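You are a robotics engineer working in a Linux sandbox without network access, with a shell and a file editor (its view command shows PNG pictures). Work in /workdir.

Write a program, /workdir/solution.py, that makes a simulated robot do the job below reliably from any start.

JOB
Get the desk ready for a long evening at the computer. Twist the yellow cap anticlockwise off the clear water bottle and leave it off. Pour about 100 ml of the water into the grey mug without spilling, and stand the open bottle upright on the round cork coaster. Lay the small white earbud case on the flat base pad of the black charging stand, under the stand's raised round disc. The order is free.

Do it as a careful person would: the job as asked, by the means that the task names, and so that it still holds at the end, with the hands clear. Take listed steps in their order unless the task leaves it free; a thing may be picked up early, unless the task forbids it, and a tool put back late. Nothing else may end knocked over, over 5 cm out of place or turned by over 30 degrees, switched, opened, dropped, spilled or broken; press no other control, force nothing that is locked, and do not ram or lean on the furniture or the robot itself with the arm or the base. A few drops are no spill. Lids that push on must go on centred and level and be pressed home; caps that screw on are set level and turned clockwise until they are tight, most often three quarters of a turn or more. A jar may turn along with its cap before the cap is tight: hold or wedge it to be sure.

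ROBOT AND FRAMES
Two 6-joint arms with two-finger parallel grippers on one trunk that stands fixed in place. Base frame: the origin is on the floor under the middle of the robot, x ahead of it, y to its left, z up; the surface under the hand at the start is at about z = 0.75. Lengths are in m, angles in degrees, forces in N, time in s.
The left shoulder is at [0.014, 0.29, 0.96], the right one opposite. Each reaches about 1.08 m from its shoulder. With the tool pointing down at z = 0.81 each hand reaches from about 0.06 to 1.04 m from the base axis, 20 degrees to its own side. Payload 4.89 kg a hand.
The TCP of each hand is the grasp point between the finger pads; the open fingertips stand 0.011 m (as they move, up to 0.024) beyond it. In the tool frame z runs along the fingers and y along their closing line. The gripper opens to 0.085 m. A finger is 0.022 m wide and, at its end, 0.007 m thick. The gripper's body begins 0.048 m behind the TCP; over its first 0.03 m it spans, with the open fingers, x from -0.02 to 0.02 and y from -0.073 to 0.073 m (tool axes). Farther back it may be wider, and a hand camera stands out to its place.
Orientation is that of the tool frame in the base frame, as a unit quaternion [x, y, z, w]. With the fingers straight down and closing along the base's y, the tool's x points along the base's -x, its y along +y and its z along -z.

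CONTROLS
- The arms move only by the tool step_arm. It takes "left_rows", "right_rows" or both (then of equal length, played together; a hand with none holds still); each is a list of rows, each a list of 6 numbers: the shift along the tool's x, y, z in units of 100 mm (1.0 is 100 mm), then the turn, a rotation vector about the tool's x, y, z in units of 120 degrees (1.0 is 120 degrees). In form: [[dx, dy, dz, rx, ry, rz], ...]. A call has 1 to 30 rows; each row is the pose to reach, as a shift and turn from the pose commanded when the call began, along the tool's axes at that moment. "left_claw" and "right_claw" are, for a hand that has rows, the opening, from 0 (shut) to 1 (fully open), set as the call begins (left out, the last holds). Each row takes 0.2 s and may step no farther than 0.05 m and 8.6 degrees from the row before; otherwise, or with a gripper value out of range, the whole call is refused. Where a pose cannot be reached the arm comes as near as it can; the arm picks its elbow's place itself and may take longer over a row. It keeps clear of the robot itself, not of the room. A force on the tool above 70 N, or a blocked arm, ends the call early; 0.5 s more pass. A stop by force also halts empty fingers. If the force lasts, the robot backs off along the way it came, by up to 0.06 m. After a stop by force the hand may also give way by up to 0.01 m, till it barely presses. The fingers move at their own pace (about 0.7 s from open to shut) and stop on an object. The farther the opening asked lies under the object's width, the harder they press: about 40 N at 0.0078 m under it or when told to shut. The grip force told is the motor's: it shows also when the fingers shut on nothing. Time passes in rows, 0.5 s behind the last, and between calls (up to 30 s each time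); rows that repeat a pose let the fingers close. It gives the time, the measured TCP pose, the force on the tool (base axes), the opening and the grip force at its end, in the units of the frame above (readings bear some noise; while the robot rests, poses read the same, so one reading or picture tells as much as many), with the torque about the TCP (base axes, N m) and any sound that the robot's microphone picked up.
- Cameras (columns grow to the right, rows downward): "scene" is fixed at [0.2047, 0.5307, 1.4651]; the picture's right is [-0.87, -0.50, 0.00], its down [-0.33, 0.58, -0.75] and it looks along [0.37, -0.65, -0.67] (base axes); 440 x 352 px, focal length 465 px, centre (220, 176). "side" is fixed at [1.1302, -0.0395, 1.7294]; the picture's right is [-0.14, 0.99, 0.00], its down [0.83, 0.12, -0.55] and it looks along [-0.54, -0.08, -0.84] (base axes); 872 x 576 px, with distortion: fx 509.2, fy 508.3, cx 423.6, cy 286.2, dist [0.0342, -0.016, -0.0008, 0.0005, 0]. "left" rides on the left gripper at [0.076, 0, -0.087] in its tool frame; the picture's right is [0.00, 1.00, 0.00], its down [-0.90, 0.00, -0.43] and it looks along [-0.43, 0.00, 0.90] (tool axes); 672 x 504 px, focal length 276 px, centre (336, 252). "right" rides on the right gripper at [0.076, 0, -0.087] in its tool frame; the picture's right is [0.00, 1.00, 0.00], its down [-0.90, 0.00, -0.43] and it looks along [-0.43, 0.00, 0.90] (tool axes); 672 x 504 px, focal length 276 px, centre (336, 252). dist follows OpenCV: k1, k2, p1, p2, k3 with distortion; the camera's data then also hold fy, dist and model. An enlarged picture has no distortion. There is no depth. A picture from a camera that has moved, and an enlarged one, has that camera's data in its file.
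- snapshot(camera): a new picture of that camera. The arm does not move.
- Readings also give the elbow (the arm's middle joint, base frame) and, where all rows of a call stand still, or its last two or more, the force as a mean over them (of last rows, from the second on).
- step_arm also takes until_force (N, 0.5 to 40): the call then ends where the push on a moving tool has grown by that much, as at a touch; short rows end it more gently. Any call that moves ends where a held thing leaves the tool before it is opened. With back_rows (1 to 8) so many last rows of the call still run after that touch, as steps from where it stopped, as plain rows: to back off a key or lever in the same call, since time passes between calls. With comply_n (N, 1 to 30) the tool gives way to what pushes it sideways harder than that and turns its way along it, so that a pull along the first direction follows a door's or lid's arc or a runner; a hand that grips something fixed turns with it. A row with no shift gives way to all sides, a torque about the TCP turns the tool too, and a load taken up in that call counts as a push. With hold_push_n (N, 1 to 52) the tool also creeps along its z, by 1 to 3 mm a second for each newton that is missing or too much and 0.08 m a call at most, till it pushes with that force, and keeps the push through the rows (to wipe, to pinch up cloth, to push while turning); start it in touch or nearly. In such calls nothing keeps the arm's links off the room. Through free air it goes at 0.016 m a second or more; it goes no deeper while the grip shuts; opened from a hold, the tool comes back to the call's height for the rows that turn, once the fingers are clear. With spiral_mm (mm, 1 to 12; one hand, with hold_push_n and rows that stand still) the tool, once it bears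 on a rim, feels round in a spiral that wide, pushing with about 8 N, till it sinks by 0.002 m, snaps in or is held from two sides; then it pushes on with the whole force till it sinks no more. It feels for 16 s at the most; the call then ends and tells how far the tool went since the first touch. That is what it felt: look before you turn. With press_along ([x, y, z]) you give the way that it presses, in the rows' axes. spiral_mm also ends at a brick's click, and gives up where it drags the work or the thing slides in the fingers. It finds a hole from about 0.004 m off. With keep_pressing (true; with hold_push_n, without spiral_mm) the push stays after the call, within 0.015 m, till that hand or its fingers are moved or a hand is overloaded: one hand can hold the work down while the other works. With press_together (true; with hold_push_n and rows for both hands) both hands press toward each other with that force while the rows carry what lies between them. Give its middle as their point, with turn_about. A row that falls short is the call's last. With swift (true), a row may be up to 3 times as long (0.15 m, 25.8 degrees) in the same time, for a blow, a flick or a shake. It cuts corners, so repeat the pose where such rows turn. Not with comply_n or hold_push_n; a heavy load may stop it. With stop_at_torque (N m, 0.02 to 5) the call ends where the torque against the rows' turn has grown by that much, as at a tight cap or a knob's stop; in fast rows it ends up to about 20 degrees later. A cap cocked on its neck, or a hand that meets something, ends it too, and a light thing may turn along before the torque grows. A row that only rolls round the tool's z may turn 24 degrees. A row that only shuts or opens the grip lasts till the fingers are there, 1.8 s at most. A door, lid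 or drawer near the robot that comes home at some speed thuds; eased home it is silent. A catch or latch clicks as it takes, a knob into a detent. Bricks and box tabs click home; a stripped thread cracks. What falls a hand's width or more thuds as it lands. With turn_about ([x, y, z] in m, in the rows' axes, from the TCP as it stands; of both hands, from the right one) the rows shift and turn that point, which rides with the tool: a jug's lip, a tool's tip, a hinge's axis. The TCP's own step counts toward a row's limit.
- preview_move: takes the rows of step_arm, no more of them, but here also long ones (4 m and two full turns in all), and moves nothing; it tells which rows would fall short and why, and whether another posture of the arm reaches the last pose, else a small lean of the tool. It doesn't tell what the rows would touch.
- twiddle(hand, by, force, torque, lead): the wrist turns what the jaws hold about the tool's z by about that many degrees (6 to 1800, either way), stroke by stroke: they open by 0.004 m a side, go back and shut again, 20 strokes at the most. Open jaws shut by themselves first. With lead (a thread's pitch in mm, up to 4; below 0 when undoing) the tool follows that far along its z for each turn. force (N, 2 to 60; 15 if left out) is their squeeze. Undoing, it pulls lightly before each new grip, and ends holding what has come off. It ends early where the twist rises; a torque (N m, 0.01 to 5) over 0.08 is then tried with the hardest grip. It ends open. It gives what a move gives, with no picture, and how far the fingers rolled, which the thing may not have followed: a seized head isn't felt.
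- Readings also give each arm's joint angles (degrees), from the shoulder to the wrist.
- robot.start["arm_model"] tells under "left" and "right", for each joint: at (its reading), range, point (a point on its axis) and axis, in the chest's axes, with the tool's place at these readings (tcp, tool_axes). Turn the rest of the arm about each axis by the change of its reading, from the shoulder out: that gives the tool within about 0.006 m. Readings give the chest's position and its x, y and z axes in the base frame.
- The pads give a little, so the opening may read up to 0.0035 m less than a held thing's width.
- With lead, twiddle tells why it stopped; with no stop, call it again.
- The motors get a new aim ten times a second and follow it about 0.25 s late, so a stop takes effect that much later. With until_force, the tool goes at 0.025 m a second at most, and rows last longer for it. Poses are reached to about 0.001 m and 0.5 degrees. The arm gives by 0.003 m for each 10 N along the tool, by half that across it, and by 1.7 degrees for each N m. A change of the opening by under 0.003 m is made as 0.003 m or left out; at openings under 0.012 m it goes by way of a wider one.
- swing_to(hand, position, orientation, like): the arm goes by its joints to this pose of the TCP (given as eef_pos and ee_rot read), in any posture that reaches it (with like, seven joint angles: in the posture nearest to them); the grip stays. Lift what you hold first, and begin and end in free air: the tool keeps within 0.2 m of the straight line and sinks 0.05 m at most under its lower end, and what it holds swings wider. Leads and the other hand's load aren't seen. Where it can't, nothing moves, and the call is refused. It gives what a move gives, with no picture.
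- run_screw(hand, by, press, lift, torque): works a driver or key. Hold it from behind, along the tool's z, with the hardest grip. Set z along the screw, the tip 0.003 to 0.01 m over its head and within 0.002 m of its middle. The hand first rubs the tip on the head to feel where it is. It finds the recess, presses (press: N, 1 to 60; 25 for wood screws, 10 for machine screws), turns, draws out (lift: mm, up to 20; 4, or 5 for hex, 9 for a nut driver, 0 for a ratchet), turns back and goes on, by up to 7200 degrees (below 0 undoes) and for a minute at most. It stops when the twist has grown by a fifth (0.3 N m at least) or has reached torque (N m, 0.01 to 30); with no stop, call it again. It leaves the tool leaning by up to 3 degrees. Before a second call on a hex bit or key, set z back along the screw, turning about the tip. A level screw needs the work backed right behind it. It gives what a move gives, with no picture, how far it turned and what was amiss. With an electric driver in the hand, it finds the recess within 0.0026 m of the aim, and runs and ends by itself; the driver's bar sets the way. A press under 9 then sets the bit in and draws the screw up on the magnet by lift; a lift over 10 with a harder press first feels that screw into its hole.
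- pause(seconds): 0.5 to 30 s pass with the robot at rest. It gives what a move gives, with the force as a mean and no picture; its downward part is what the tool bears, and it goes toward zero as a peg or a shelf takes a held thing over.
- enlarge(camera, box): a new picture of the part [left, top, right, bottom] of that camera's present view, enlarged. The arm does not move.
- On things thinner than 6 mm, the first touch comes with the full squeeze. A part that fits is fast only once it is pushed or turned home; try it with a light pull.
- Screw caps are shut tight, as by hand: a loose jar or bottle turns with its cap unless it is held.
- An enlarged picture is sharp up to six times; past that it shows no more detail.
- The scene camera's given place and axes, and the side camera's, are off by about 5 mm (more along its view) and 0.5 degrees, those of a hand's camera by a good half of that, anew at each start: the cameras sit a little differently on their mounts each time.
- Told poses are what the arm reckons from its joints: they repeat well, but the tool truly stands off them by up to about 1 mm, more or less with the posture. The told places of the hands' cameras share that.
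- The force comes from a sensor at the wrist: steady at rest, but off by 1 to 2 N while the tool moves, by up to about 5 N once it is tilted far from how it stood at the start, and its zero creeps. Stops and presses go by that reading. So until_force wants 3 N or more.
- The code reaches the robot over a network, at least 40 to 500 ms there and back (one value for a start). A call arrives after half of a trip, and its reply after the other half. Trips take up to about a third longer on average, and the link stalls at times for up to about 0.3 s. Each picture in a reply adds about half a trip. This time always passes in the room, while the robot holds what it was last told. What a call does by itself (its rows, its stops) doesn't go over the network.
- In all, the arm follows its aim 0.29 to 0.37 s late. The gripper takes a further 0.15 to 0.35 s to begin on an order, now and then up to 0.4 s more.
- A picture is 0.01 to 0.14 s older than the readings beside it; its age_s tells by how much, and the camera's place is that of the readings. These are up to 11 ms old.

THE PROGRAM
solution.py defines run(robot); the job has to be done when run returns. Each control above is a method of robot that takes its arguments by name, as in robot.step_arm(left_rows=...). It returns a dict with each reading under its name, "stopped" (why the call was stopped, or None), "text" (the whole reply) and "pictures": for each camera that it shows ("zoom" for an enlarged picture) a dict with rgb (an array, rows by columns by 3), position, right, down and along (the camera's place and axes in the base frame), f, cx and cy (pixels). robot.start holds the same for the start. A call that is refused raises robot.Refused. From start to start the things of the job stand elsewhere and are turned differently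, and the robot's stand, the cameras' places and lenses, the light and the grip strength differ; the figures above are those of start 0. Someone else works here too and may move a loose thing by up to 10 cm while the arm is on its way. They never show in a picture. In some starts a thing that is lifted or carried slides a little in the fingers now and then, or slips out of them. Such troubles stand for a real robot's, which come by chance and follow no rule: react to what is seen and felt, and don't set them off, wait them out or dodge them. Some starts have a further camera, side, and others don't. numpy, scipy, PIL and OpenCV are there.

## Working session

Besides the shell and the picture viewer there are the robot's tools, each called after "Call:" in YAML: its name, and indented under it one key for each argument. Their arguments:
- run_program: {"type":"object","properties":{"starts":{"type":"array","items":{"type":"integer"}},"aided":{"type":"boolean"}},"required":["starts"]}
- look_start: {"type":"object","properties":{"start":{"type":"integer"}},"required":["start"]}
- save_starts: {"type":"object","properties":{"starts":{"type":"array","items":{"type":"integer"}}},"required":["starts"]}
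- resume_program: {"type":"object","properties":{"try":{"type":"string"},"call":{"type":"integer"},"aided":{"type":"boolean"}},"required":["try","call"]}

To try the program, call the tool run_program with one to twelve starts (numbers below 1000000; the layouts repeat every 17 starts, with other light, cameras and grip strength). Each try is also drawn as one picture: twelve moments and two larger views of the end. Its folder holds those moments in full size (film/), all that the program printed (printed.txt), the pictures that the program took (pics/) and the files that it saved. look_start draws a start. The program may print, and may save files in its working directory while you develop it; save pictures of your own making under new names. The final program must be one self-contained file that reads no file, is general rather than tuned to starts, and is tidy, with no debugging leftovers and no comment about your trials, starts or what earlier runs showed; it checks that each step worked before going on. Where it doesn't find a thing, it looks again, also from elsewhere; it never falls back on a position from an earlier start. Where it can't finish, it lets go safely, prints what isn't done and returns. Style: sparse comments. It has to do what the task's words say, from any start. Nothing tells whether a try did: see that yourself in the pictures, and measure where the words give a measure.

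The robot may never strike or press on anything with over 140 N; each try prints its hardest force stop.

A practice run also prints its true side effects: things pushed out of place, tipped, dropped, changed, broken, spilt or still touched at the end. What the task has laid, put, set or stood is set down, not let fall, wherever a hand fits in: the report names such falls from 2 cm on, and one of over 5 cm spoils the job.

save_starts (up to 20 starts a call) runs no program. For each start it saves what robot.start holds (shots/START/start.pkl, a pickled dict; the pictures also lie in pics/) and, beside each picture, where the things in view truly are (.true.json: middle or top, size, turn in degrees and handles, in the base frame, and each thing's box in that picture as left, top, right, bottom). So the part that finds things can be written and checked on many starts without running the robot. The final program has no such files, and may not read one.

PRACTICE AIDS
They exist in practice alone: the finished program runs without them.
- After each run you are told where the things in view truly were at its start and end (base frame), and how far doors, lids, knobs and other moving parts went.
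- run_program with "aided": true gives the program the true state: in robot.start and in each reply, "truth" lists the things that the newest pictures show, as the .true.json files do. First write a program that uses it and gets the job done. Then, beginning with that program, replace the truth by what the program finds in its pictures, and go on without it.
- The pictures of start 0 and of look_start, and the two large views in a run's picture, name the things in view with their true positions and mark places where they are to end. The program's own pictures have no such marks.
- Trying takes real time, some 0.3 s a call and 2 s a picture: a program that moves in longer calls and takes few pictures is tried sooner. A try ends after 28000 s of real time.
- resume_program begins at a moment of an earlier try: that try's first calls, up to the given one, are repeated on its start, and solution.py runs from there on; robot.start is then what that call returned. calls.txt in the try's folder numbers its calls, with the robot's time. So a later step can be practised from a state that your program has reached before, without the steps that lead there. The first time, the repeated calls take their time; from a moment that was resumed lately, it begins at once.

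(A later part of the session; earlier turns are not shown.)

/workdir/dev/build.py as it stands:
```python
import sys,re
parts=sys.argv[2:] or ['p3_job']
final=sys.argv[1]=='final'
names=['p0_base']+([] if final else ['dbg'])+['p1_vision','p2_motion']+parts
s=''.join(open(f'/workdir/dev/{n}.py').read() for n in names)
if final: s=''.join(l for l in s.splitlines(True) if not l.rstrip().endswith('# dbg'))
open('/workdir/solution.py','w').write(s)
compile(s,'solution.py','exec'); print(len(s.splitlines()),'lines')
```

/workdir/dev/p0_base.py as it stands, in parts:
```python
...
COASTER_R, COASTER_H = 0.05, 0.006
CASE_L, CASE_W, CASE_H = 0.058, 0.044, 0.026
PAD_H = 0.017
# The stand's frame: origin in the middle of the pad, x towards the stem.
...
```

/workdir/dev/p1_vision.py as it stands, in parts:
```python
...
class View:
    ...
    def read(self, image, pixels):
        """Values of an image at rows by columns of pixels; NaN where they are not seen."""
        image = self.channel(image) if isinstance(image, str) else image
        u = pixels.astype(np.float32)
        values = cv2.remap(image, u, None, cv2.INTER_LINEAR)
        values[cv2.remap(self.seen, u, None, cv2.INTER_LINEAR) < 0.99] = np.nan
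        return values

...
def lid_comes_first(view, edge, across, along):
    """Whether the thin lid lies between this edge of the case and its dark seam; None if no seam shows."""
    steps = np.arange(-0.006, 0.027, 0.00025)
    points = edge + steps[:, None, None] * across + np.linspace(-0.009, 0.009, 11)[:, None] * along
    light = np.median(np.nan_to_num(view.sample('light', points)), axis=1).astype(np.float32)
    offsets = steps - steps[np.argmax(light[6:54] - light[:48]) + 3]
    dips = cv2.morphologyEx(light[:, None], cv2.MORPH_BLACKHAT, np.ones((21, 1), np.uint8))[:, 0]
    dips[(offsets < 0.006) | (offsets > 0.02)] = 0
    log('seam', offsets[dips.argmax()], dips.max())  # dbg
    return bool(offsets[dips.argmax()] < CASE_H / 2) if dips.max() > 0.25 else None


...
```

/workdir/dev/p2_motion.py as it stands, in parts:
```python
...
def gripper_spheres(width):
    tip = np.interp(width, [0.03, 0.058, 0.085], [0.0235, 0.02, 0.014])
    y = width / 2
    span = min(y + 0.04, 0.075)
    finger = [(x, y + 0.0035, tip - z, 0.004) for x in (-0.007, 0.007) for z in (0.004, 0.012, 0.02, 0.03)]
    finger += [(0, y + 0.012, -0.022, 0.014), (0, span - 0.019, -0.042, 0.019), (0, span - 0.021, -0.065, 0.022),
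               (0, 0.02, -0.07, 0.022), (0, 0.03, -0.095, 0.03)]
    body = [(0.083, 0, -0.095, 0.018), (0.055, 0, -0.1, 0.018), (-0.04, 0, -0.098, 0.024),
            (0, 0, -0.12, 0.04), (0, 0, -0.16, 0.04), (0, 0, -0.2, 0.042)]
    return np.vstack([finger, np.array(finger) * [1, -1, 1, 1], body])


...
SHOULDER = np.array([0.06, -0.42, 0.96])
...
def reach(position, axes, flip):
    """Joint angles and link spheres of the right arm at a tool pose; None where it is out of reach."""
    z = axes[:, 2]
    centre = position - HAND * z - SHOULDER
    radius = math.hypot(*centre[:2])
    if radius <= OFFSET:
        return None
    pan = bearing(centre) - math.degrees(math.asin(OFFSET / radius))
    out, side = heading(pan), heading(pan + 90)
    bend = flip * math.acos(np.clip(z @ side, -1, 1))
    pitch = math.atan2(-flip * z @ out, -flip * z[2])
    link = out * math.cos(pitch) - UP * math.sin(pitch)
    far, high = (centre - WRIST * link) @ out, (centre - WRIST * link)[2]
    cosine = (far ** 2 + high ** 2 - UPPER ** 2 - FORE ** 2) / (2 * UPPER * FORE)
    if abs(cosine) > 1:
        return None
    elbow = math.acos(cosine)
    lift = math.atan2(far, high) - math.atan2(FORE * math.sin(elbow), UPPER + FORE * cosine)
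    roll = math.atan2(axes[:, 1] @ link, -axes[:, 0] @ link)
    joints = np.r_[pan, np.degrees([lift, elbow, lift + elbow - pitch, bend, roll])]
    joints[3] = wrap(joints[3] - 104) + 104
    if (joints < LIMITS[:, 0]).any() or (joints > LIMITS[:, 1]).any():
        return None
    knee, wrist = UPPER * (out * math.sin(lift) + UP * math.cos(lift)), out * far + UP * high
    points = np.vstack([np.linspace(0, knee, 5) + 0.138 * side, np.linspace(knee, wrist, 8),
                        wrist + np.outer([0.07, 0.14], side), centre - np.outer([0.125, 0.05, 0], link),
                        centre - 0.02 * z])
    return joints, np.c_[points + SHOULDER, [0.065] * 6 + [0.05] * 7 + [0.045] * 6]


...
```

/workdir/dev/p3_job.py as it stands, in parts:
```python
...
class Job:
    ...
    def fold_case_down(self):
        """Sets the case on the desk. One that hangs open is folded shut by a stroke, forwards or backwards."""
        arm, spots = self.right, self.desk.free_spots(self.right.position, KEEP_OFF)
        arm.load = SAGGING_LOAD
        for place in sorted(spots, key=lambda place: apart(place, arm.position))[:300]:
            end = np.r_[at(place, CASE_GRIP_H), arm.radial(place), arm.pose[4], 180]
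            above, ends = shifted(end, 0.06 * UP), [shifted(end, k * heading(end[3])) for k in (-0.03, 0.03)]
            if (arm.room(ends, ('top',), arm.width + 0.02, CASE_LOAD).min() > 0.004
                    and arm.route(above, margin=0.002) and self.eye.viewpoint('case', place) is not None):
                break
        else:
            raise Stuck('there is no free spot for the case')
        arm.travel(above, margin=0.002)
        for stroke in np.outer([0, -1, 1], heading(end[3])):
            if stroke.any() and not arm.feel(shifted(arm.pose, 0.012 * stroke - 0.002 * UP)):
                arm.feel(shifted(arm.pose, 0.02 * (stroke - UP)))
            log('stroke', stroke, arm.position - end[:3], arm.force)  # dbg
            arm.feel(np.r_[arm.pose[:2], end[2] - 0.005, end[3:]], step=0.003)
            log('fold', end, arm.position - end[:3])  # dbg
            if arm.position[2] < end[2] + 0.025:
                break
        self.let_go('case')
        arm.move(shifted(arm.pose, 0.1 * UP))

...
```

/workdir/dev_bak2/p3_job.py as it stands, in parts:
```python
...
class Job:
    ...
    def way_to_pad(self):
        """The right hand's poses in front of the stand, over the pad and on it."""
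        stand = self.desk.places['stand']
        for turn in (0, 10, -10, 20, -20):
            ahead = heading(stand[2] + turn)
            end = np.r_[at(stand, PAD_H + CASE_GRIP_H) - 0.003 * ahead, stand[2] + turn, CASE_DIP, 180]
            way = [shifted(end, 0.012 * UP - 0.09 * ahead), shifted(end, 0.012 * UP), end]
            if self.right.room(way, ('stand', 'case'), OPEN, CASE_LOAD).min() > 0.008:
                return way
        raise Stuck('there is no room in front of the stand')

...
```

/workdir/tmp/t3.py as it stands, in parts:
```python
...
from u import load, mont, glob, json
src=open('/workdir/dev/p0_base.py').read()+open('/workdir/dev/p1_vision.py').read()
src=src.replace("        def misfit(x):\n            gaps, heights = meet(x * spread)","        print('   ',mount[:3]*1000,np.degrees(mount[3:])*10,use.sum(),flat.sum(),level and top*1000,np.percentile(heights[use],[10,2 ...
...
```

```bash
cd /workdir && python3 - <<'E'
def sub(s,a,b):
    assert s.count(a)==1,(s.count(a),a)
    return s.replace(a,b)
p='dev/p2_motion.py'; s=open(p).read()
s=sub(s,"""                        wrist + np.outer([0.07, 0.14], side), centre - np.outer([0.125, 0.05, 0], link),
                        centre - 0.02 * z])
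    return joints, np.c_[points + SHOULDER, [0.065] * 6 + [0.05] * 7 + [0.045] * 6]
""","""                        wrist + np.outer([-0.02, 0.02, 0.05, 0.085, 0.125], side),
                        centre - np.outer([0.125, 0.07, 0.035, 0], link), centre - 0.02 * z])
    return joints, np.c_[points + SHOULDER, [0.065] * 6 + [0.05] * 7 + [0.06] * 3 + [0.05] * 7]
""")
s=sub(s,"(0, 0, -0.12, 0.04), (0, 0, -0.16, 0.04), (0, 0, -0.2, 0.042)]","(0, 0, -0.12, 0.04), (0, 0, -0.15, 0.043), (0, 0, -0.18, 0.043), (0, 0, -0.21, 0.045)]")
open(p,'w').write(s)
p='dev/p1_vision.py'; s=open(p).read()
s=sub(s,"""    return bool(offsets[dips.argmax()] < CASE_H / 2) if dips.max() > 0.25 else None
""","""    seam = offsets[dips.argmax()]
    return bool(seam < CASE_H / 2) if dips.max() > 0.25 and np.abs(seam - SEAM_DEPTHS).min() < 0.002 else None
""")
open(p,'w').write(s)
p='dev/p0_base.py'; s=open(p).read()
s=sub(s,"CASE_L, CASE_W, CASE_H = 0.058, 0.044, 0.026\n","CASE_L, CASE_W, CASE_H, SEAM_DEPTHS = 0.058, 0.044, 0.026, (0.0087, 0.0157)\n")
open(p,'w').write(s)
p='dev/p3_job.py'; s=open(p).read()
s=sub(s,"CASE_LOAD).min() > 0.004\n","CASE_LOAD).min() > 0.008\n")
open(p,'w').write(s)
E
python3 dev/build.py dev; cd tmp; (python3 fake.py all 0 > f0.txt 2>&1 &  SAG=1 SLID=-0.016,0,-0.027 python3 fake.py all 1 > f1.txt 2>&1; wait); cat f0.txt f1.txt | cut -c1-230;  (python3 fake.py rand 0 60 > f0.txt 2>&1 &  python3 fake.py rand 60 120 > f1.txt 2>&1; wait); cat f0.txt f1.txt | cut -c1-600
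```

```text
1535 lines
0 ok  sim 227s cpu 2s regrasp 0 carry {'cap': 0.25, 'bottle': 0.14, 'case': 0.08} 
2 ok  sim 232s cpu 2s regrasp 0 carry {'cap': 0.25, 'bottle': 0.14, 'case': 0.08} 
4 ok  sim 233s cpu 2s regrasp 0 carry {'cap': 0.25, 'bottle': 0.14, 'case': 0.08} 
6 ok  sim 238s cpu 3s regrasp 0 carry {'cap': 0.25, 'bottle': 0.14, 'case': 0.08} 
8 ok  sim 219s cpu 2s regrasp 0 carry {'cap': 0.25, 'bottle': 0.14, 'case': 0.08} 
10 ok  sim 231s cpu 2s regrasp 0 carry {'cap': 0.25, 'bottle': 0.18, 'case': 0.08} 
12 ok  sim 232s cpu 3s regrasp 0 carry {'cap': 0.25, 'bottle': 0.14, 'case': 0.08} 
14 ok  sim 222s cpu 2s regrasp 0 carry {'cap': 0.25, 'bottle': 0.18, 'case': 0.08} 
16 ok  sim 254s cpu 3s regrasp 1 carry {'cap': 0.25, 'bottle': 0.14, 'case': 0.08} 
1 ok  sim 299s cpu 4s regrasp 1 carry {'cap': 0.25, 'bottle': 0.16, 'case': 0.11} (['The mug holds about 97 ml.'], ['trouble the case slid in the fingers'])
3 ok  sim 295s cpu 4s regrasp 1 carry {'cap': 0.25, 'bottle': 0.16, 'case': 0.1} (['The mug holds about 97 ml.'], ['trouble the case slid in the fingers'])
5 ok  sim 317s cpu 5s regrasp 2 carry {'cap': 0.25, 'bottle': 0.19, 'case': 0.11} (['The mug holds about 97 ml.'], ['trouble the case slid in the fingers'])
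7 ok  sim 273s cpu 3s regrasp 0 carry {'cap': 0.25, 'bottle': 0.21, 'case': 0.1} (['The mug holds about 97 ml.'], ['trouble the case slid in the fingers'])
9 ok  sim 288s cpu 2s regrasp 1 carry {'cap': 0.25, 'bottle': 0.19, 'case': 0.11} (['The mug holds about 97 ml.'], ['trouble the case slid in the fingers'])
11 ok  sim 335s cpu 5s regrasp 2 carry {'cap': 0.25, 'bottle': 0.16, 'case': 0.11} (['The mug holds about 97 ml.'], ['trouble the case slid in the fingers'])
13 ok  sim 307s cpu 3s regrasp 1 carry {'cap': 0.25, 'bottle': 0.16, 'case': 0.11} (['The mug holds about 97 ml.'], ['trouble the case slid in the fingers'])
15 ok  sim 293s cpu 5s regrasp 1 carry {'cap': 0.25, 'bottle': 0.19, 'case': 0.11} (['The mug holds about 97 ml.'], ['trouble the case slid in the fingers'])
bad 0
bad 0
```

Call:
run_program:
  starts: [89,90,91,92,93,95,96,97,98,99,100,101]

```text
start 89: the program ran to its end; ended at 278 s after 134 calls; force stops 0; side effects: none; picture: runs/023_start89/film.png
truly, at the start (base frame, m): water bottle middle [0.573, -0.065, 0.856], turned 118.0 degrees; mug middle [0.514, -0.392, 0.797], turned -71.0 degrees; coaster top [0.543, 0.189, 0.756], turned -83.0 degrees; earbud case middle [0.683, -0.288, 0.758], turned -176.0 degrees; charging stand base pad top [0.947, -0.074, 0.767], turned -79.0 degrees; lid middle [0.573, -0.065, 0.96], turned 118.0 degrees; earbud case lid middle [0.683, -0.288, 0.771], turned to -0.0 degrees (shut 0.0, open 105.0); red usb stick middle [0.715, -0.376, 0.754], turned 45.0 degrees; function key middle [0.8, -0.412, 0.776], slid to -0.0 (shut 0.0, open 0.004); second alt key middle [0.801, -0.388, 0.776], slid to -0.0 (shut 0.0, open 0.004); menu key middle [0.799, -0.436, 0.776], slid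 to -0.0 (shut 0.0, open 0.004); paint brush middle [0.717, -0.515, 0.758], turned -99.0 degrees; second control key middle [0.798, -0.459, 0.776], slid to -0.0 (shut 0.0, open 0.004); space bar middle [0.804, -0.317, 0.776], slid to -0.0 (shut 0.0, open 0.004); slash key middle [0.819, -0.41, 0.776], slid to -0.0 (shut 0.0, open 0.004); full-stop key middle [0.82, -0.391, 0.776], slid to -0.0 (shut 0.0, open 0.004)
truly, at the end (base frame, m): water bottle middle [0.548, 0.188, 0.862], turned 150.0 degrees; mug middle [0.514, -0.392, 0.797], turned -71.0 degrees; coaster top [0.543, 0.189, 0.756], turned -83.0 degrees; earbud case middle [0.948, -0.074, 0.775], turned -80.0 degrees; charging stand base pad top [0.947, -0.074, 0.767], turned -79.0 degrees; computer plug middle [0.823, 0.559, 1.36], turned -11.0 degrees; air conditioner plug middle [0.916, 0.542, 1.36], turned -11.0 degrees
truly, parts that move: earbud case lid turns from 0 (shut) to 105 (open) degrees: -0 at the start, -0 to -0 on the way, -0 at the end; function key slides from 0 (shut) to 4 (open) mm: -0 at the start, -0 to -0 on the way, -0 at the end; second alt key slides from 0 (shut) to 4 (open) mm: -0 at the start, -0 to -0 on the way, -0 at the end; menu key slides from 0 (shut) to 4 (open) mm: -0 at the start, -0 to -0 on the way, -0 at the end; second control key slides from 0 (shut) to 4 (open) mm: -0 at the start, -0 to -0 on the way, -0 at the end; space bar slides from 0 (shut) to 4 (open) mm: -0 at the start, -0 to -0 on the way, -0 at the end; slash key slides from 0 (shut) to 4 (open) mm: -0 at the start, -0 to -0 on the way, -0 at the end; full-stop key slides from 0 (shut) to 4 (open) mm: -0 at the start, -0 to -0 on the way, -0 at the end
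The mug holds about 101 ml.

start 90: the program ran to its end; ended at 322 s after 149 calls; force stops 0; side effects: none; picture: runs/023_start90/film.png
truly, at the start (base frame, m): water bottle middle [0.617, -0.069, 0.856], turned -75.0 degrees; mug middle [0.469, -0.073, 0.797], turned 91.0 degrees; coaster top [0.521, 0.285, 0.756], turned 75.0 degrees; earbud case middle [0.802, -0.079, 0.758], turned 150.0 degrees; charging stand base pad top [0.947, -0.074, 0.767], turned -79.0 degrees; lid middle [0.617, -0.069, 0.96], turned -75.0 degrees; red usb stick middle [0.715, -0.376, 0.754], turned 45.0 degrees; pen middle [0.683, -0.15, 0.755], turned -88.0 degrees; space bar middle [0.804, -0.317, 0.776], slid to -0.0 (shut 0.0, open 0.004); alt key middle [0.807, -0.245, 0.776], slid to -0.0 (shut 0.0, open 0.004); second alt key middle [0.801, -0.388, 0.776], slid to -0.0 (shut 0.0, open 0.004); system key middle [0.808, -0.222, 0.776], slid to -0.0 (shut 0.0, open 0.004); letter b key middle [0.823, -0.315, 0.776], slid to -0.0 (shut 0.0, open 0.004); letter v key middle [0.824, -0.296, 0.776], slid to -0.0 (shut 0.0, open 0.004); letter n key middle [0.822, -0.334, 0.776], slid to -0.0 (shut 0.0, open 0.004); letter c key middle [0.824, -0.277, 0.776], slid to -0.0 (shut 0.0, open 0.004)
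truly, at the end (base frame, m): water bottle middle [0.527, 0.286, 0.862], turned -10.0 degrees; mug middle [0.469, -0.073, 0.797], turned 91.0 degrees; coaster top [0.521, 0.285, 0.756], turned 75.0 degrees; earbud case middle [0.949, -0.073, 0.775], turned 102.0 degrees; charging stand base pad top [0.947, -0.074, 0.767], turned -79.0 degrees; computer plug middle [0.823, 0.559, 1.36], turned -11.0 degrees; air conditioner plug middle [0.916, 0.542, 1.36], turned -11.0 degrees
truly, parts that move: space bar slides from 0 (shut) to 4 (open) mm: -0 at the start, -0 to -0 on the way, -0 at the end; alt key slides from 0 (shut) to 4 (open) mm: -0 at the start, -0 to -0 on the way, -0 at the end; second alt key slides from 0 (shut) to 4 (open) mm: -0 at the start, -0 to -0 on the way, -0 at the end; system key slides from 0 (shut) to 4 (open) mm: -0 at the start, -0 to -0 on the way, -0 at the end; letter b key slides from 0 (shut) to 4 (open) mm: -0 at the start, -0 to -0 on the way, -0 at the end; letter v key slides from 0 (shut) to 4 (open) mm: -0 at the start, -0 to -0 on the way, -0 at the end; letter n key slides from 0 (shut) to 4 (open) mm: -0 at the start, -0 to -0 on the way, -0 at the end; letter c key slides from 0 (shut) to 4 (open) mm: -0 at the start, -0 to -0 on the way, -0 at the end
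The mug holds about 97 ml.

start 91: the program ran to its end; ended at 332 s after 135 calls; force stops 0; side effects: none; picture: runs/023_start91/film.png
truly, at the start (base frame, m): water bottle middle [0.589, 0.065, 0.856], turned 127.0 degrees; mug middle [0.525, -0.376, 0.797], turned -83.0 degrees; coaster top [0.587, 0.314, 0.756], turned -167.0 degrees; earbud case middle [0.625, -0.135, 0.758], turned 46.0 degrees; charging stand base pad top [0.997, -0.024, 0.767], turned -79.0 degrees; lid middle [0.589, 0.065, 0.96], turned 127.0 degrees; coaster middle [0.587, 0.314, 0.753], turned -167.0 degrees; earbud case lid middle [0.625, -0.135, 0.771], turned to -0.0 degrees (shut 0.0, open 105.0); blue phone middle [0.772, 0.155, 0.754], turned 11.0 degrees; yellow pencil middle [0.792, 0.448, 0.828], turned -86.0 degrees; blue pencil middle [0.779, 0.448, 0.819], turned -86.0 degrees; desk lamp middle [0.696, 0.542, 0.955], turned 85.0 degrees; pen pot middle [0.778, 0.435, 0.799], turned -90.0 degrees; buckle watch strap middle [0.773, 0.018, 0.752], turned to 0.9 degrees (shut -20.0, open 75.0); pen middle [0.733, -0.1, 0.755], turned -88.0 degrees
truly, at the end (base frame, m): water bottle middle [0.59, 0.313, 0.862], turned 165.0 degrees; mug middle [0.525, -0.376, 0.797], turned -83.0 degrees; coaster top [0.587, 0.314, 0.756], turned -167.0 degrees; earbud case middle [0.999, -0.024, 0.775], turned 101.0 degrees; charging stand base pad top [0.997, -0.024, 0.767], turned -79.0 degrees; computer plug middle [0.873, 0.609, 1.36], turned -11.0 degrees
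truly, parts that move: earbud case lid turns from 0 (shut) to 105 (open) degrees: -0 at the start, -0 to 0.1 on the way, -0 at the end; buckle watch strap turns from -20 (shut) to 75 (open) degrees: 0.9 at the start, 0.9 to 0.9 on the way, 0.9 at the end; alt key slides from 0 (shut) to 4 (open) mm: -0 at the start, -0 to -0 on the way, -0 at the end; space bar slides from 0 (shut) to 4 (open) mm: -0 at the start, -0 to -0 on the way, -0 at the end; system key slides from 0 (shut) to 4 (open) mm: -0 at the start, -0 to -0 on the way, -0 at the end; letter c key slides from 0 (shut) to 4 (open) mm: -0 at the start, -0 to -0 on the way, -0 at the end; letter v key slides from 0 (shut) to 4 (open) mm: -0 at the start, -0 to -0 on the way, -0 at the end; letter x key slides from 0 (shut) to 4 (open) mm: -0 at the start, -0 to -0 on the way, -0 at the end
The mug holds about 101 ml.

start 92: the program ran to its end; ended at 317 s after 147 calls; force stops 0; side effects: none; picture: runs/023_start92/film.png
truly, at the start (base frame, m): water bottle middle [0.487, 0.171, 0.856], turned 1.0 degrees; mug middle [0.509, 0.033, 0.797], turned 116.0 degrees; coaster top [0.593, 0.262, 0.756], turned -87.0 degrees; earbud case middle [0.525, -0.1, 0.758], turned -11.0 degrees; charging stand base pad top [0.947, -0.024, 0.767], turned -79.0 degrees; lid middle [0.487, 0.171, 0.96], turned 1.0 degrees; earbud case lid middle [0.525, -0.1, 0.771], turned to -0.0 degrees (shut 0.0, open 105.0); yellow pencil middle [0.742, 0.448, 0.828], turned -86.0 degrees; blue pencil middle [0.729, 0.449, 0.819], turned -86.0 degrees; desk lamp middle [0.646, 0.542, 0.955], turned 85.0 degrees; coaster middle [0.593, 0.262, 0.753], turned -87.0 degrees; pen middle [0.683, -0.1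, 0.755], turned -88.0 degrees; pen pot middle [0.728, 0.435, 0.799], turned -90.0 degrees; long watch strap middle [0.727, -0.1, 0.752], turned to 0.8 degrees (shut -20.0, open 75.0); smart watch middle [0.725, -0.035, 0.755], turned 2.0 degrees; desk lamp plug middle [0.735, 0.626, 0.9], turned -11.0 degrees
truly, at the end (base frame, m): water bottle middle [0.59, 0.263, 0.862], turned -20.0 degrees; mug middle [0.509, 0.033, 0.797], turned 116.0 degrees; coaster top [0.593, 0.262, 0.756], turned -87.0 degrees; earbud case middle [0.947, -0.025, 0.775], turned -79.0 degrees; charging stand base pad top [0.947, -0.024, 0.767], turned -79.0 degrees; computer plug middle [0.823, 0.609, 1.36], turned -11.0 degrees
truly, parts that move: earbud case lid turns from 0 (shut) to 105 (open) degrees: -0 at the start, -0 to -0 on the way, -0 at the end; long watch strap turns from -20 (shut) to 75 (open) degrees: 0.8 at the start, 0.8 to 0.8 on the way, 0.8 at the end; buckle watch strap turns from -20 (shut) to 75 (open) degrees: 0.9 at the start, 0.9 to 0.9 on the way, 0.9 at the end; control key slides from 0 (shut) to 4 (open) mm: -0 at the start, -0 to -0 on the way, -0 at the end; system key slides from 0 (shut) to 4 (open) mm: -0 at the start, -0 to -0 on the way, -0 at the end; alt key slides from 0 (shut) to 4 (open) mm: -0 at the start, -0 to -0 on the way, -0 at the end; shift key slides from 0 (shut) to 4 (open) mm: -0 at the start, -0 to -0 on the way, -0 at the end; letter z key slides from 0 (shut) to 4 (open) mm: -0 at the start, -0 to -0 on the way, -0 at the end
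The mug holds about 95 ml.

start 93: the program ran to its end; ended at 306 s after 164 calls; force stops 0; side effects: none; picture: runs/023_start93/film.png
truly, at the start (base frame, m): water bottle middle [0.522, -0.025, 0.856], turned 143.0 degrees; mug middle [0.547, -0.197, 0.797], turned -173.0 degrees; coaster top [0.554, 0.263, 0.756], turned 167.0 degrees; earbud case middle [0.67, -0.385, 0.758], turned 3.0 degrees; charging stand base pad top [0.997, -0.024, 0.767], turned -79.0 degrees; lid middle [0.522, -0.025, 0.96], turned 143.0 degrees; coaster middle [0.554, 0.263, 0.753], turned 167.0 degrees; earbud case lid middle [0.67, -0.385, 0.771], turned to -0.0 degrees (shut 0.0, open 105.0); red usb stick middle [0.765, -0.326, 0.754], turned 45.0 degrees; blue phone middle [0.772, 0.155, 0.754], turned 11.0 degrees
truly, at the end (base frame, m): water bottle middle [0.556, 0.262, 0.862], turned 167.0 degrees; mug middle [0.547, -0.197, 0.797], turned -173.0 degrees; coaster top [0.554, 0.263, 0.756], turned 167.0 degrees; earbud case middle [0.998, -0.023, 0.775], turned -78.0 degrees; charging stand base pad top [0.997, -0.024, 0.767], turned -79.0 degrees
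truly, parts that move: earbud case lid turns from 0 (shut) to 105 (open) degrees: -0 at the start, -0 to -0 on the way, 0 at the end; alt key slides from 0 (shut) to 4 (open) mm: -0 at the start, -0 to -0 on the way, -0 at the end; space bar slides from 0 (shut) to 4 (open) mm: -0 at the start, -0 to -0 on the way, -0 at the end; system key slides from 0 (shut) to 4 (open) mm: -0 at the start, -0 to -0 on the way, -0 at the end; letter c key slides from 0 (shut) to 4 (open) mm: -0 at the start, -0 to -0 on the way, -0 at the end; letter x key slides from 0 (shut) to 4 (open) mm: -0 at the start, -0 to -0 on the way, -0 at the end; letter v key slides from 0 (shut) to 4 (open) mm: -0 at the start, -0 to -0 on the way, -0 at the end; control key slides from 0 (shut) to 4 (open) mm: -0 at the start, -0 to -0 on the way, -0 at the end
The mug holds about 103 ml.

start 95: the program ran to its end; ended at 326 s after 138 calls; force stops 0; side effects: none; picture: runs/023_start95/film.png
truly, at the start (base frame, m): water bottle middle [0.62, 0.202, 0.856], turned -35.0 degrees; mug middle [0.59, -0.459, 0.797], turned -10.0 degrees; coaster top [0.536, 0.055, 0.756], turned -99.0 degrees; earbud case middle [0.582, -0.249, 0.758], turned -97.0 degrees; charging stand base pad top [0.997, -0.074, 0.767], turned -79.0 degrees; lid middle [0.62, 0.202, 0.96], turned -35.0 degrees; earbud case lid middle [0.582, -0.249, 0.771], turned to -0.0 degrees (shut 0.0, open 105.0); coaster middle [0.536, 0.055, 0.753], turned -99.0 degrees; desk lamp middle [0.696, 0.492, 0.955], turned 85.0 degrees; blue pencil middle [0.779, 0.398, 0.819], turned -86.0 degrees; yellow pencil middle [0.792, 0.398, 0.828], turned -86.0 degrees; pen pot middle [0.778, 0.385, 0.799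], turned -90.0 degrees
truly, at the end (base frame, m): water bottle middle [0.537, 0.054, 0.862], turned -55.0 degrees; mug middle [0.59, -0.459, 0.797], turned -10.0 degrees; coaster top [0.536, 0.055, 0.756], turned -99.0 degrees; earbud case middle [1.0, -0.073, 0.775], turned -78.0 degrees; charging stand base pad top [0.997, -0.074, 0.767], turned -79.0 degrees
truly, parts that move: earbud case lid turns from 0 (shut) to 105 (open) degrees: -0 at the start, -0 to -0 on the way, 0 at the end; system key slides from 0 (shut) to 4 (open) mm: -0 at the start, -0 to -0 on the way, -0 at the end; alt key slides from 0 (shut) to 4 (open) mm: -0 at the start, -0 to -0 on the way, -0 at the end; control key slides from 0 (shut) to 4 (open) mm: -0 at the start, -0 to -0 on the way, -0 at the end; letter z key slides from 0 (shut) to 4 (open) mm: -0 at the start, -0 to -0 on the way, -0 at the end; shift key slides from 0 (shut) to 4 (open) mm: -0 at the start, -0 to -0 on the way, -0 at the end; letter x key slides from 0 (shut) to 4 (open) mm: -0 at the start, -0 to -0 on the way, -0 at the end; letter c key slides from 0 (shut) to 4 (open) mm: -0 at the start, -0 to -0 on the way, -0 at the end
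The mug holds about 104 ml.

start 96: the program ran to its end; ended at 320 s after 154 calls; force stops 0; side effects: none; picture: runs/023_start96/film.png
truly, at the start (base frame, m): water bottle middle [0.535, -0.03, 0.856], turned 30.0 degrees; mug middle [0.48, -0.313, 0.797], turned 85.0 degrees; coaster top [0.493, 0.411, 0.756], turned -133.0 degrees; earbud case middle [0.717, -0.188, 0.758], turned -53.0 degrees; charging stand base pad top [0.947, 0.026, 0.767], turned -79.0 degrees; lid middle [0.535, -0.03, 0.96], turned 30.0 degrees
truly, at the end (base frame, m): water bottle middle [0.494, 0.41, 0.862], turned 95.0 degrees; mug middle [0.48, -0.313, 0.797], turned 85.0 degrees; coaster top [0.493, 0.411, 0.756], turned -133.0 degrees; earbud case middle [0.95, 0.025, 0.775], turned -79.0 degrees; charging stand base pad top [0.947, 0.026, 0.767], turned -79.0 degrees; computer plug middle [0.823, 0.659, 1.36], turned -11.0 degrees
truly, parts that move: monitor turns from -4 (shut) to 20 (open) degrees: -0 at the start, -0 to -0 on the way, -0 at the end; earbud case lid turns from 0 (shut) to 105 (open) degrees: -0 at the start, -0 to -0 on the way, -0 at the end; space bar slides from 0 (shut) to 4 (open) mm: -0 at the start, -0 to -0 on the way, -0 at the end; letter b key slides from 0 (shut) to 4 (open) mm: -0 at the start, -0 to -0 on the way, -0 at the end; letter n key slides from 0 (shut) to 4 (open) mm: -0 at the start, -0 to -0 on the way, -0 at the end; letter v key slides from 0 (shut) to 4 (open) mm: -0 at the start, -0 to -0 on the way, -0 at the end; letter m key slides from 0 (shut) to 4 (open) mm: -0 at the start, -0 to -0 on the way, -0 at the end; second alt key slides from 0 (shut) to 4 (open) mm: -0 at the start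, -0 to -0 on the way, -0 at the end
The mug holds about 101 ml.

start 97: the program ran to its end; ended at 278 s after 135 calls; force stops 0; side effects: none; picture: runs/023_start97/film.png
truly, at the start (base frame, m): water bottle middle [0.576, 0.076, 0.856], turned -8.0 degrees; mug middle [0.683, -0.239, 0.797], turned -3.0 degrees; coaster top [0.573, 0.302, 0.756], turned -73.0 degrees; earbud case middle [0.645, -0.034, 0.758], turned -177.0 degrees; charging stand base pad top [0.997, -0.024, 0.767], turned -79.0 degrees; lid middle [0.576, 0.076, 0.96], turned -8.0 degrees; coaster middle [0.573, 0.302, 0.753], turned -73.0 degrees; earbud case lid middle [0.645, -0.034, 0.771], turned to -0.0 degrees (shut 0.0, open 105.0); pen middle [0.733, -0.1, 0.755], turned -88.0 degrees
truly, at the end (base frame, m): water bottle middle [0.578, 0.303, 0.862], turned 10.0 degrees; mug middle [0.683, -0.239, 0.797], turned -2.0 degrees; coaster top [0.573, 0.302, 0.756], turned -73.0 degrees; earbud case middle [0.998, -0.023, 0.775], turned 102.0 degrees; charging stand base pad top [0.997, -0.024, 0.767], turned -79.0 degrees
truly, parts that move: earbud case lid turns from 0 (shut) to 105 (open) degrees: -0 at the start, -0 to -0 on the way, -0 at the end; alt key slides from 0 (shut) to 4 (open) mm: -0 at the start, -0 to -0 on the way, -0 at the end; space bar slides from 0 (shut) to 4 (open) mm: -0 at the start, -0 to -0 on the way, -0 at the end; system key slides from 0 (shut) to 4 (open) mm: -0 at the start, -0 to -0 on the way, -0 at the end; letter c key slides from 0 (shut) to 4 (open) mm: -0 at the start, -0 to -0 on the way, -0 at the end; letter x key slides from 0 (shut) to 4 (open) mm: -0 at the start, -0 to -0 on the way, -0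 at the end; letter v key slides from 0 (shut) to 4 (open) mm: -0 at the start, -0 to -0 on the way, -0 at the end; control key slides from 0 (shut) to 4 (open) mm: -0 at the start, -0 to -0 on the way, -0 at the end
The mug holds about 110 ml.

start 98: the program ran to its end; ended at 331 s after 150 calls; force stops 0; side effects: none; picture: runs/023_start98/film.png
truly, at the start (base frame, m): water bottle middle [0.626, -0.119, 0.856], turned 143.0 degrees; mug middle [0.604, -0.363, 0.797], turned 32.0 degrees; coaster top [0.581, 0.339, 0.756], turned 69.0 degrees; earbud case middle [0.568, -0.253, 0.758], turned 151.0 degrees; charging stand base pad top [0.997, -0.024, 0.767], turned -79.0 degrees; lid middle [0.626, -0.119, 0.96], turned 143.0 degrees; paint brush middle [0.767, -0.465, 0.758], turned -99.0 degrees; earbud case lid middle [0.568, -0.253, 0.771], turned to -0.0 degrees (shut 0.0, open 105.0); red usb stick middle [0.765, -0.326, 0.754], turned 45.0 degrees; second control key middle [0.848, -0.409, 0.776], slid to -0.0 (shut 0.0, open 0.004); menu key middle [0.849, -0.386, 0.776], slid to -0.0 (shut 0.0, open 0.004); function key middle [0.85, -0.362, 0.776], slid to -0.0 (shut 0.0, open 0.004); second alt key middle [0.851, -0.338, 0.776], slid to -0.0 (shut 0.0, open 0.004); second shift key middle [0.867, -0.396, 0.776], slid to -0.0 (shut 0.0, open 0.004); slash key middle [0.869, -0.36, 0.776], slid to -0.0 (shut 0.0, open 0.004); full-stop key middle [0.87, -0.341, 0.776], slid to -0.0 (shut 0.0, open 0.004)
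truly, at the end (base frame, m): water bottle middle [0.582, 0.339, 0.862], turned 178.0 degrees; mug middle [0.604, -0.363, 0.797], turned 32.0 degrees; coaster top [0.581, 0.339, 0.756], turned 69.0 degrees; earbud case middle [0.999, -0.024, 0.775], turned 102.0 degrees; charging stand base pad top [0.997, -0.024, 0.767], turned -79.0 degrees
truly, parts that move: earbud case lid turns from 0 (shut) to 105 (open) degrees: -0 at the start, -0 to 0.2 on the way, 0.2 at the end; second control key slides from 0 (shut) to 4 (open) mm: -0 at the start, -0 to -0 on the way, -0 at the end; menu key slides from 0 (shut) to 4 (open) mm: -0 at the start, -0 to -0 on the way, -0 at the end; function key slides from 0 (shut) to 4 (open) mm: -0 at the start, -0 to -0 on the way, -0 at the end; second alt key slides from 0 (shut) to 4 (open) mm: -0 at the start, -0 to -0 on the way, -0 at the end; second shift key slides from 0 (shut) to 4 (open) mm: -0 at the start, -0 to -0 on the way, -0 at the end; slash key slides from 0 (shut) to 4 (open) mm: -0 at the start, -0 to -0 on the way, -0 at the end; full-stop key slides from 0 (shut) to 4 (open) mm: -0 at the start, -0 to -0 on the way, -0 at the end
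The mug holds about 100 ml.

start 99: the program ran to its end; ended at 348 s after 152 calls; force stops 0; side effects: none; picture: runs/023_start99/film.png
truly, at the start (base frame, m): water bottle middle [0.61, 0.027, 0.856], turned -115.0 degrees; mug middle [0.453, -0.263, 0.797], turned 98.0 degrees; coaster top [0.485, 0.192, 0.756], turned 154.0 degrees; earbud case middle [0.614, -0.415, 0.758], turned 166.0 degrees; charging stand base pad top [0.947, -0.074, 0.767], turned -79.0 degrees; lid middle [0.61, 0.027, 0.96], turned -115.0 degrees; coaster middle [0.485, 0.192, 0.753], turned 154.0 degrees; earbud case lid middle [0.614, -0.415, 0.771], turned to -0.0 degrees (shut 0.0, open 105.0); blue phone middle [0.722, 0.105, 0.754], turned 11.0 degrees
truly, at the end (base frame, m): water bottle middle [0.486, 0.191, 0.862], turned -145.0 degrees; mug middle [0.453, -0.263, 0.797], turned 98.0 degrees; coaster top [0.485, 0.192, 0.756], turned 154.0 degrees; earbud case middle [0.95, -0.075, 0.775], turned 102.0 degrees; charging stand base pad top [0.947, -0.074, 0.767], turned -79.0 degrees
truly, parts that move: earbud case lid turns from 0 (shut) to 105 (open) degrees: -0 at the start, -0 to 0.1 on the way, -0 at the end; system key slides from 0 (shut) to 4 (open) mm: -0 at the start, -0 to -0 on the way, -0 at the end; alt key slides from 0 (shut) to 4 (open) mm: -0 at the start, -0 to -0 on the way, -0 at the end; control key slides from 0 (shut) to 4 (open) mm: -0 at the start, -0 to -0 on the way, -0 at the end; shift key slides from 0 (shut) to 4 (open) mm: -0 at the start, -0 to -0 on the way, -0 at the end; letter z key slides from 0 (shut) to 4 (open) mm: -0 at the start, -0 to -0 on the way, -0 at the end; letter x key slides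 from 0 (shut) to 4 (open) mm: -0 at the start, -0 to -0 on the way, -0 at the end; letter c key slides from 0 (shut) to 4 (open) mm: -0 at the start, -0 to -0 on the way, -0 at the end
The mug holds about 96 ml.

start 100: the program ran to its end; ended at 329 s after 135 calls; force stops 0; side effects: none; picture: runs/023_start100/film.png
truly, at the start (base frame, m): water bottle middle [0.576, -0.026, 0.856], turned 153.0 degrees; mug middle [0.522, -0.152, 0.797], turned 92.0 degrees; coaster top [0.642, 0.304, 0.756], turned 161.0 degrees; earbud case middle [0.65, -0.443, 0.758], turned -90.0 degrees; charging stand base pad top [0.997, -0.074, 0.767], turned -79.0 degrees; lid middle [0.576, -0.026, 0.96], turned 153.0 degrees; earbud case lid middle [0.65, -0.443, 0.771], turned to -0.0 degrees (shut 0.0, open 105.0); red usb stick middle [0.765, -0.376, 0.754], turned 45.0 degrees; space bar middle [0.854, -0.317, 0.776], slid to -0.0 (shut 0.0, open 0.004); pen middle [0.733, -0.15, 0.755], turned -88.0 degrees; alt key middle [0.857, -0.245, 0.776], slid to -0.0 (shut 0.0, open 0.004); system key middle [0.858, -0.222, 0.776], slid to -0.0 (shut 0.0, open 0.004); second alt key middle [0.851, -0.388, 0.776], slid to -0.0 (shut 0.0, open 0.004); letter v key middle [0.874, -0.296, 0.776], slid to -0.0 (shut 0.0, open 0.004); letter b key middle [0.873, -0.315, 0.776], slid to -0.0 (shut 0.0, open 0.004); letter c key middle [0.874, -0.277, 0.776], slid to -0.0 (shut 0.0, open 0.004)
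truly, at the end (base frame, m): water bottle middle [0.645, 0.305, 0.862], turned -163.0 degrees; mug middle [0.522, -0.152, 0.797], turned 92.0 degrees; coaster top [0.642, 0.304, 0.756], turned 161.0 degrees; earbud case middle [0.999, -0.073, 0.775], turned -78.0 degrees; charging stand base pad top [0.997, -0.074, 0.767], turned -79.0 degrees
truly, parts that move: earbud case lid turns from 0 (shut) to 105 (open) degrees: -0 at the start, -0 to -0 on the way, 0 at the end; space bar slides from 0 (shut) to 4 (open) mm: -0 at the start, -0 to -0 on the way, -0 at the end; alt key slides from 0 (shut) to 4 (open) mm: -0 at the start, -0 to -0 on the way, -0 at the end; system key slides from 0 (shut) to 4 (open) mm: -0 at the start, -0 to -0 on the way, -0 at the end; second alt key slides from 0 (shut) to 4 (open) mm: -0 at the start, -0 to -0 on the way, -0 at the end; letter v key slides from 0 (shut) to 4 (open) mm: -0 at the start, -0 to -0 on the way, -0 at the end; letter b key slides from 0 (shut) to 4 (open) mm: -0 at the start, -0 to -0 on the way, -0 at the end; letter c key slides from 0 (shut) to 4 (open) mm: -0 at the start, -0 to -0 on the way, -0 at the end
The mug holds about 107 ml.

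start 101: the program ran to its end; ended at 313 s after 151 calls; force stops 0; side effects: none; picture: runs/023_start101/film.png
truly, at the start (base frame, m): water bottle middle [0.618, -0.068, 0.856], turned -165.0 degrees; mug middle [0.577, -0.279, 0.797], turned 87.0 degrees; coaster top [0.543, 0.131, 0.756], turned -131.0 degrees; earbud case middle [0.85, -0.123, 0.758], turned 40.0 degrees; charging stand base pad top [0.997, -0.074, 0.767], turned -79.0 degrees; lid middle [0.618, -0.068, 0.96], turned -165.0 degrees; pen middle [0.733, -0.15, 0.755], turned -88.0 degrees; red usb stick middle [0.765, -0.376, 0.754], turned 45.0 degrees; coaster middle [0.543, 0.131, 0.753], turned -131.0 degrees; long watch strap middle [0.777, -0.15, 0.752], turned to 0.8 degrees (shut -20.0, open 75.0); space bar middle [0.854, -0.317, 0.776], slid to -0.0 (shut 0.0, open 0.004); alt key middle [0.857, -0.245, 0.776], slid to -0.0 (shut 0.0, open 0.004); system key middle [0.858, -0.222, 0.776], slid to -0.0 (shut 0.0, open 0.004); control key middle [0.859, -0.198, 0.776], slid to -0.0 (shut 0.0, open 0.004); letter c key middle [0.874, -0.277, 0.776], slid to -0.0 (shut 0.0, open 0.004); letter v key middle [0.874, -0.296, 0.776], slid to -0.0 (shut 0.0, open 0.004)
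truly, at the end (base frame, m): water bottle middle [0.544, 0.132, 0.862], turned -155.0 degrees; mug middle [0.577, -0.279, 0.797], turned 87.0 degrees; coaster top [0.543, 0.131, 0.756], turned -131.0 degrees; earbud case middle [0.998, -0.074, 0.775], turned -79.0 degrees; charging stand base pad top [0.997, -0.074, 0.767], turned -79.0 degrees
truly, parts that move: long watch strap turns from -20 (shut) to 75 (open) degrees: 0.8 at the start, 0.8 to 0.8 on the way, 0.8 at the end; space bar slides from 0 (shut) to 4 (open) mm: -0 at the start, -0 to -0 on the way, -0 at the end; alt key slides from 0 (shut) to 4 (open) mm: -0 at the start, -0 to -0 on the way, -0 at the end; system key slides from 0 (shut) to 4 (open) mm: -0 at the start, -0 to -0 on the way, -0 at the end; control key slides from 0 (shut) to 4 (open) mm: -0 at the start, -0 to -0 on the way, -0 at the end; letter c key slides from 0 (shut) to 4 (open) mm: -0 at the start, -0 to -0 on the way, -0 at the end; letter v key slides from 0 (shut) to 4 (open) mm: -0 at the start, -0 to -0 on the way, -0 at the end; letter x key slides from 0 (shut) to 4 (open) mm: -0 at the start, -0 to -0 on the way, -0 at the end
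The mug holds about 99 ml.
```

```bash
cd /workdir && wc -l dev/*.py solution.py && cat dev/build.py && cat dev/p0_base.py
```

```text
     8 dev/build.py
   143 dev/core0.py
     6 dev/dbg.py
    20 dev/e1.py
    34 dev/e10.py
    14 dev/e11.py
    33 dev/e2.py
    35 dev/e3.py
    35 dev/e4.py
    28 dev/e5.py
    24 dev/e6.py
    26 dev/e7.py
     7 dev/e8.py
    25 dev/e9.py
    93 dev/p0_base.py
   447 dev/p1_vision.py
   278 dev/p2_motion.py
   711 dev/p3_job.py
  1535 solution.py
  3502 total
import sys,re
parts=sys.argv[2:] or ['p3_job']
final=sys.argv[1]=='final'
names=['p0_base']+([] if final else ['dbg'])+['p1_vision','p2_motion']+parts
s=''.join(open(f'/workdir/dev/{n}.py').read() for n in names)
if final: s=''.join(l for l in s.splitlines(True) if not l.rstrip().endswith('# dbg'))
open('/workdir/solution.py','w').write(s)
compile(s,'solution.py','exec'); print(len(s.splitlines()),'lines')
"""Open the water bottle, pour 100 ml into the mug, stand the bottle on the coaster
and lay the earbud case on the charging stand.

The left hand holds the bottle. The right hand does the rest, and its camera does the looking.
"""
import math
from contextlib import suppress
from itertools import product, zip_longest

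import cv2
import numpy as np
from scipy.optimize import least_squares
from scipy.spatial.distance import cdist
from scipy.spatial.transform import Rotation

DESK = 0.75
UP = np.array([0.0, 0.0, 1.0])

# Sizes of the things; heights count from their feet.
BOTTLE_R, BOTTLE_H, NECK_R, RING_H = 0.032, 0.213, 0.012, 0.2005
CAP_R, CAP_H, CAP_TOP = 0.016, 0.013, 0.216
MUG_R, MUG_H, MUG_FLOOR, MUG_BORE = 0.039, 0.095, 0.006, (0.0335, 0.0355)
COASTER_R, COASTER_H = 0.05, 0.006
CASE_L, CASE_W, CASE_H, SEAM_DEPTHS = 0.058, 0.044, 0.026, (0.0087, 0.0157)
PAD_H = 0.017
# The stand's frame: origin in the middle of the pad, x towards the stem.
PUCK, PUCK_R = np.array([0.013, -0.0415, 0.0826]), 0.014
DISC, DISC_R = np.array([0.004, 0.029, 0.1133]), 0.030


class Stuck(Exception):
    pass


# ---------------------------------------------------------------- geometry

def unit(v):
    return np.asarray(v, float) / np.linalg.norm(v)


def heading(deg):
    a = np.radians(deg)
    return np.stack([np.cos(a), np.sin(a), 0 * a], -1)


def bearing(v):
    return math.degrees(math.atan2(v[1], v[0]))


def wrap(deg, period=360):
    return (deg + period / 2) % period - period / 2


def spin(deg):
    return np.column_stack([heading(deg), heading(deg + 90), UP])


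def at(xy, height=0.0):
    return np.array([xy[0], xy[1], DESK + height])


def apart(a, b):
    return math.hypot(a[0] - b[0], a[1] - b[1])


def aim(yaw, dip, roll=0.0):
    """Tool axes with the fingers along yaw, dip degrees below level; at roll 0 the camera is on top."""
    z = heading(yaw) * math.cos(math.radians(dip)) - UP * math.sin(math.radians(dip))
    y = heading(yaw - 90)
    return np.column_stack([np.cross(y, z), y, z]) @ spin(roll)


def down(yaw):
    return aim(yaw, 90, 180)


def rounded(length, width, corner, n):
    """Points and outward normals round a rectangle with round corners."""
    a = np.linspace(0, 90, 8)
    signs = ((1, 1), (-1, 1), (-1, -1), (1, -1))
    line = np.vstack([heading(a + 90 * k) * corner + [sx * (length / 2 - corner), sy * (width / 2 - corner), 0]
                      for k, (sx, sy) in enumerate(signs)])
    normal = np.vstack([heading(a + 90 * k) for k in range(4)])
    line, normal = np.vstack([line, line[:1]]), np.vstack([normal, normal[:1]])
    s = np.r_[0, np.cumsum(np.linalg.norm(np.diff(line, axis=0), axis=1) + 1e-9)]
    t = np.linspace(0, s[-1], n, endpoint=False)
    return tuple(np.column_stack([np.interp(t, s, c) for c in part.T]) for part in (line, normal))


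def circle(radius, n):
    normal = heading(np.arange(n) * 360 / n)
    return normal * radius, normal
```

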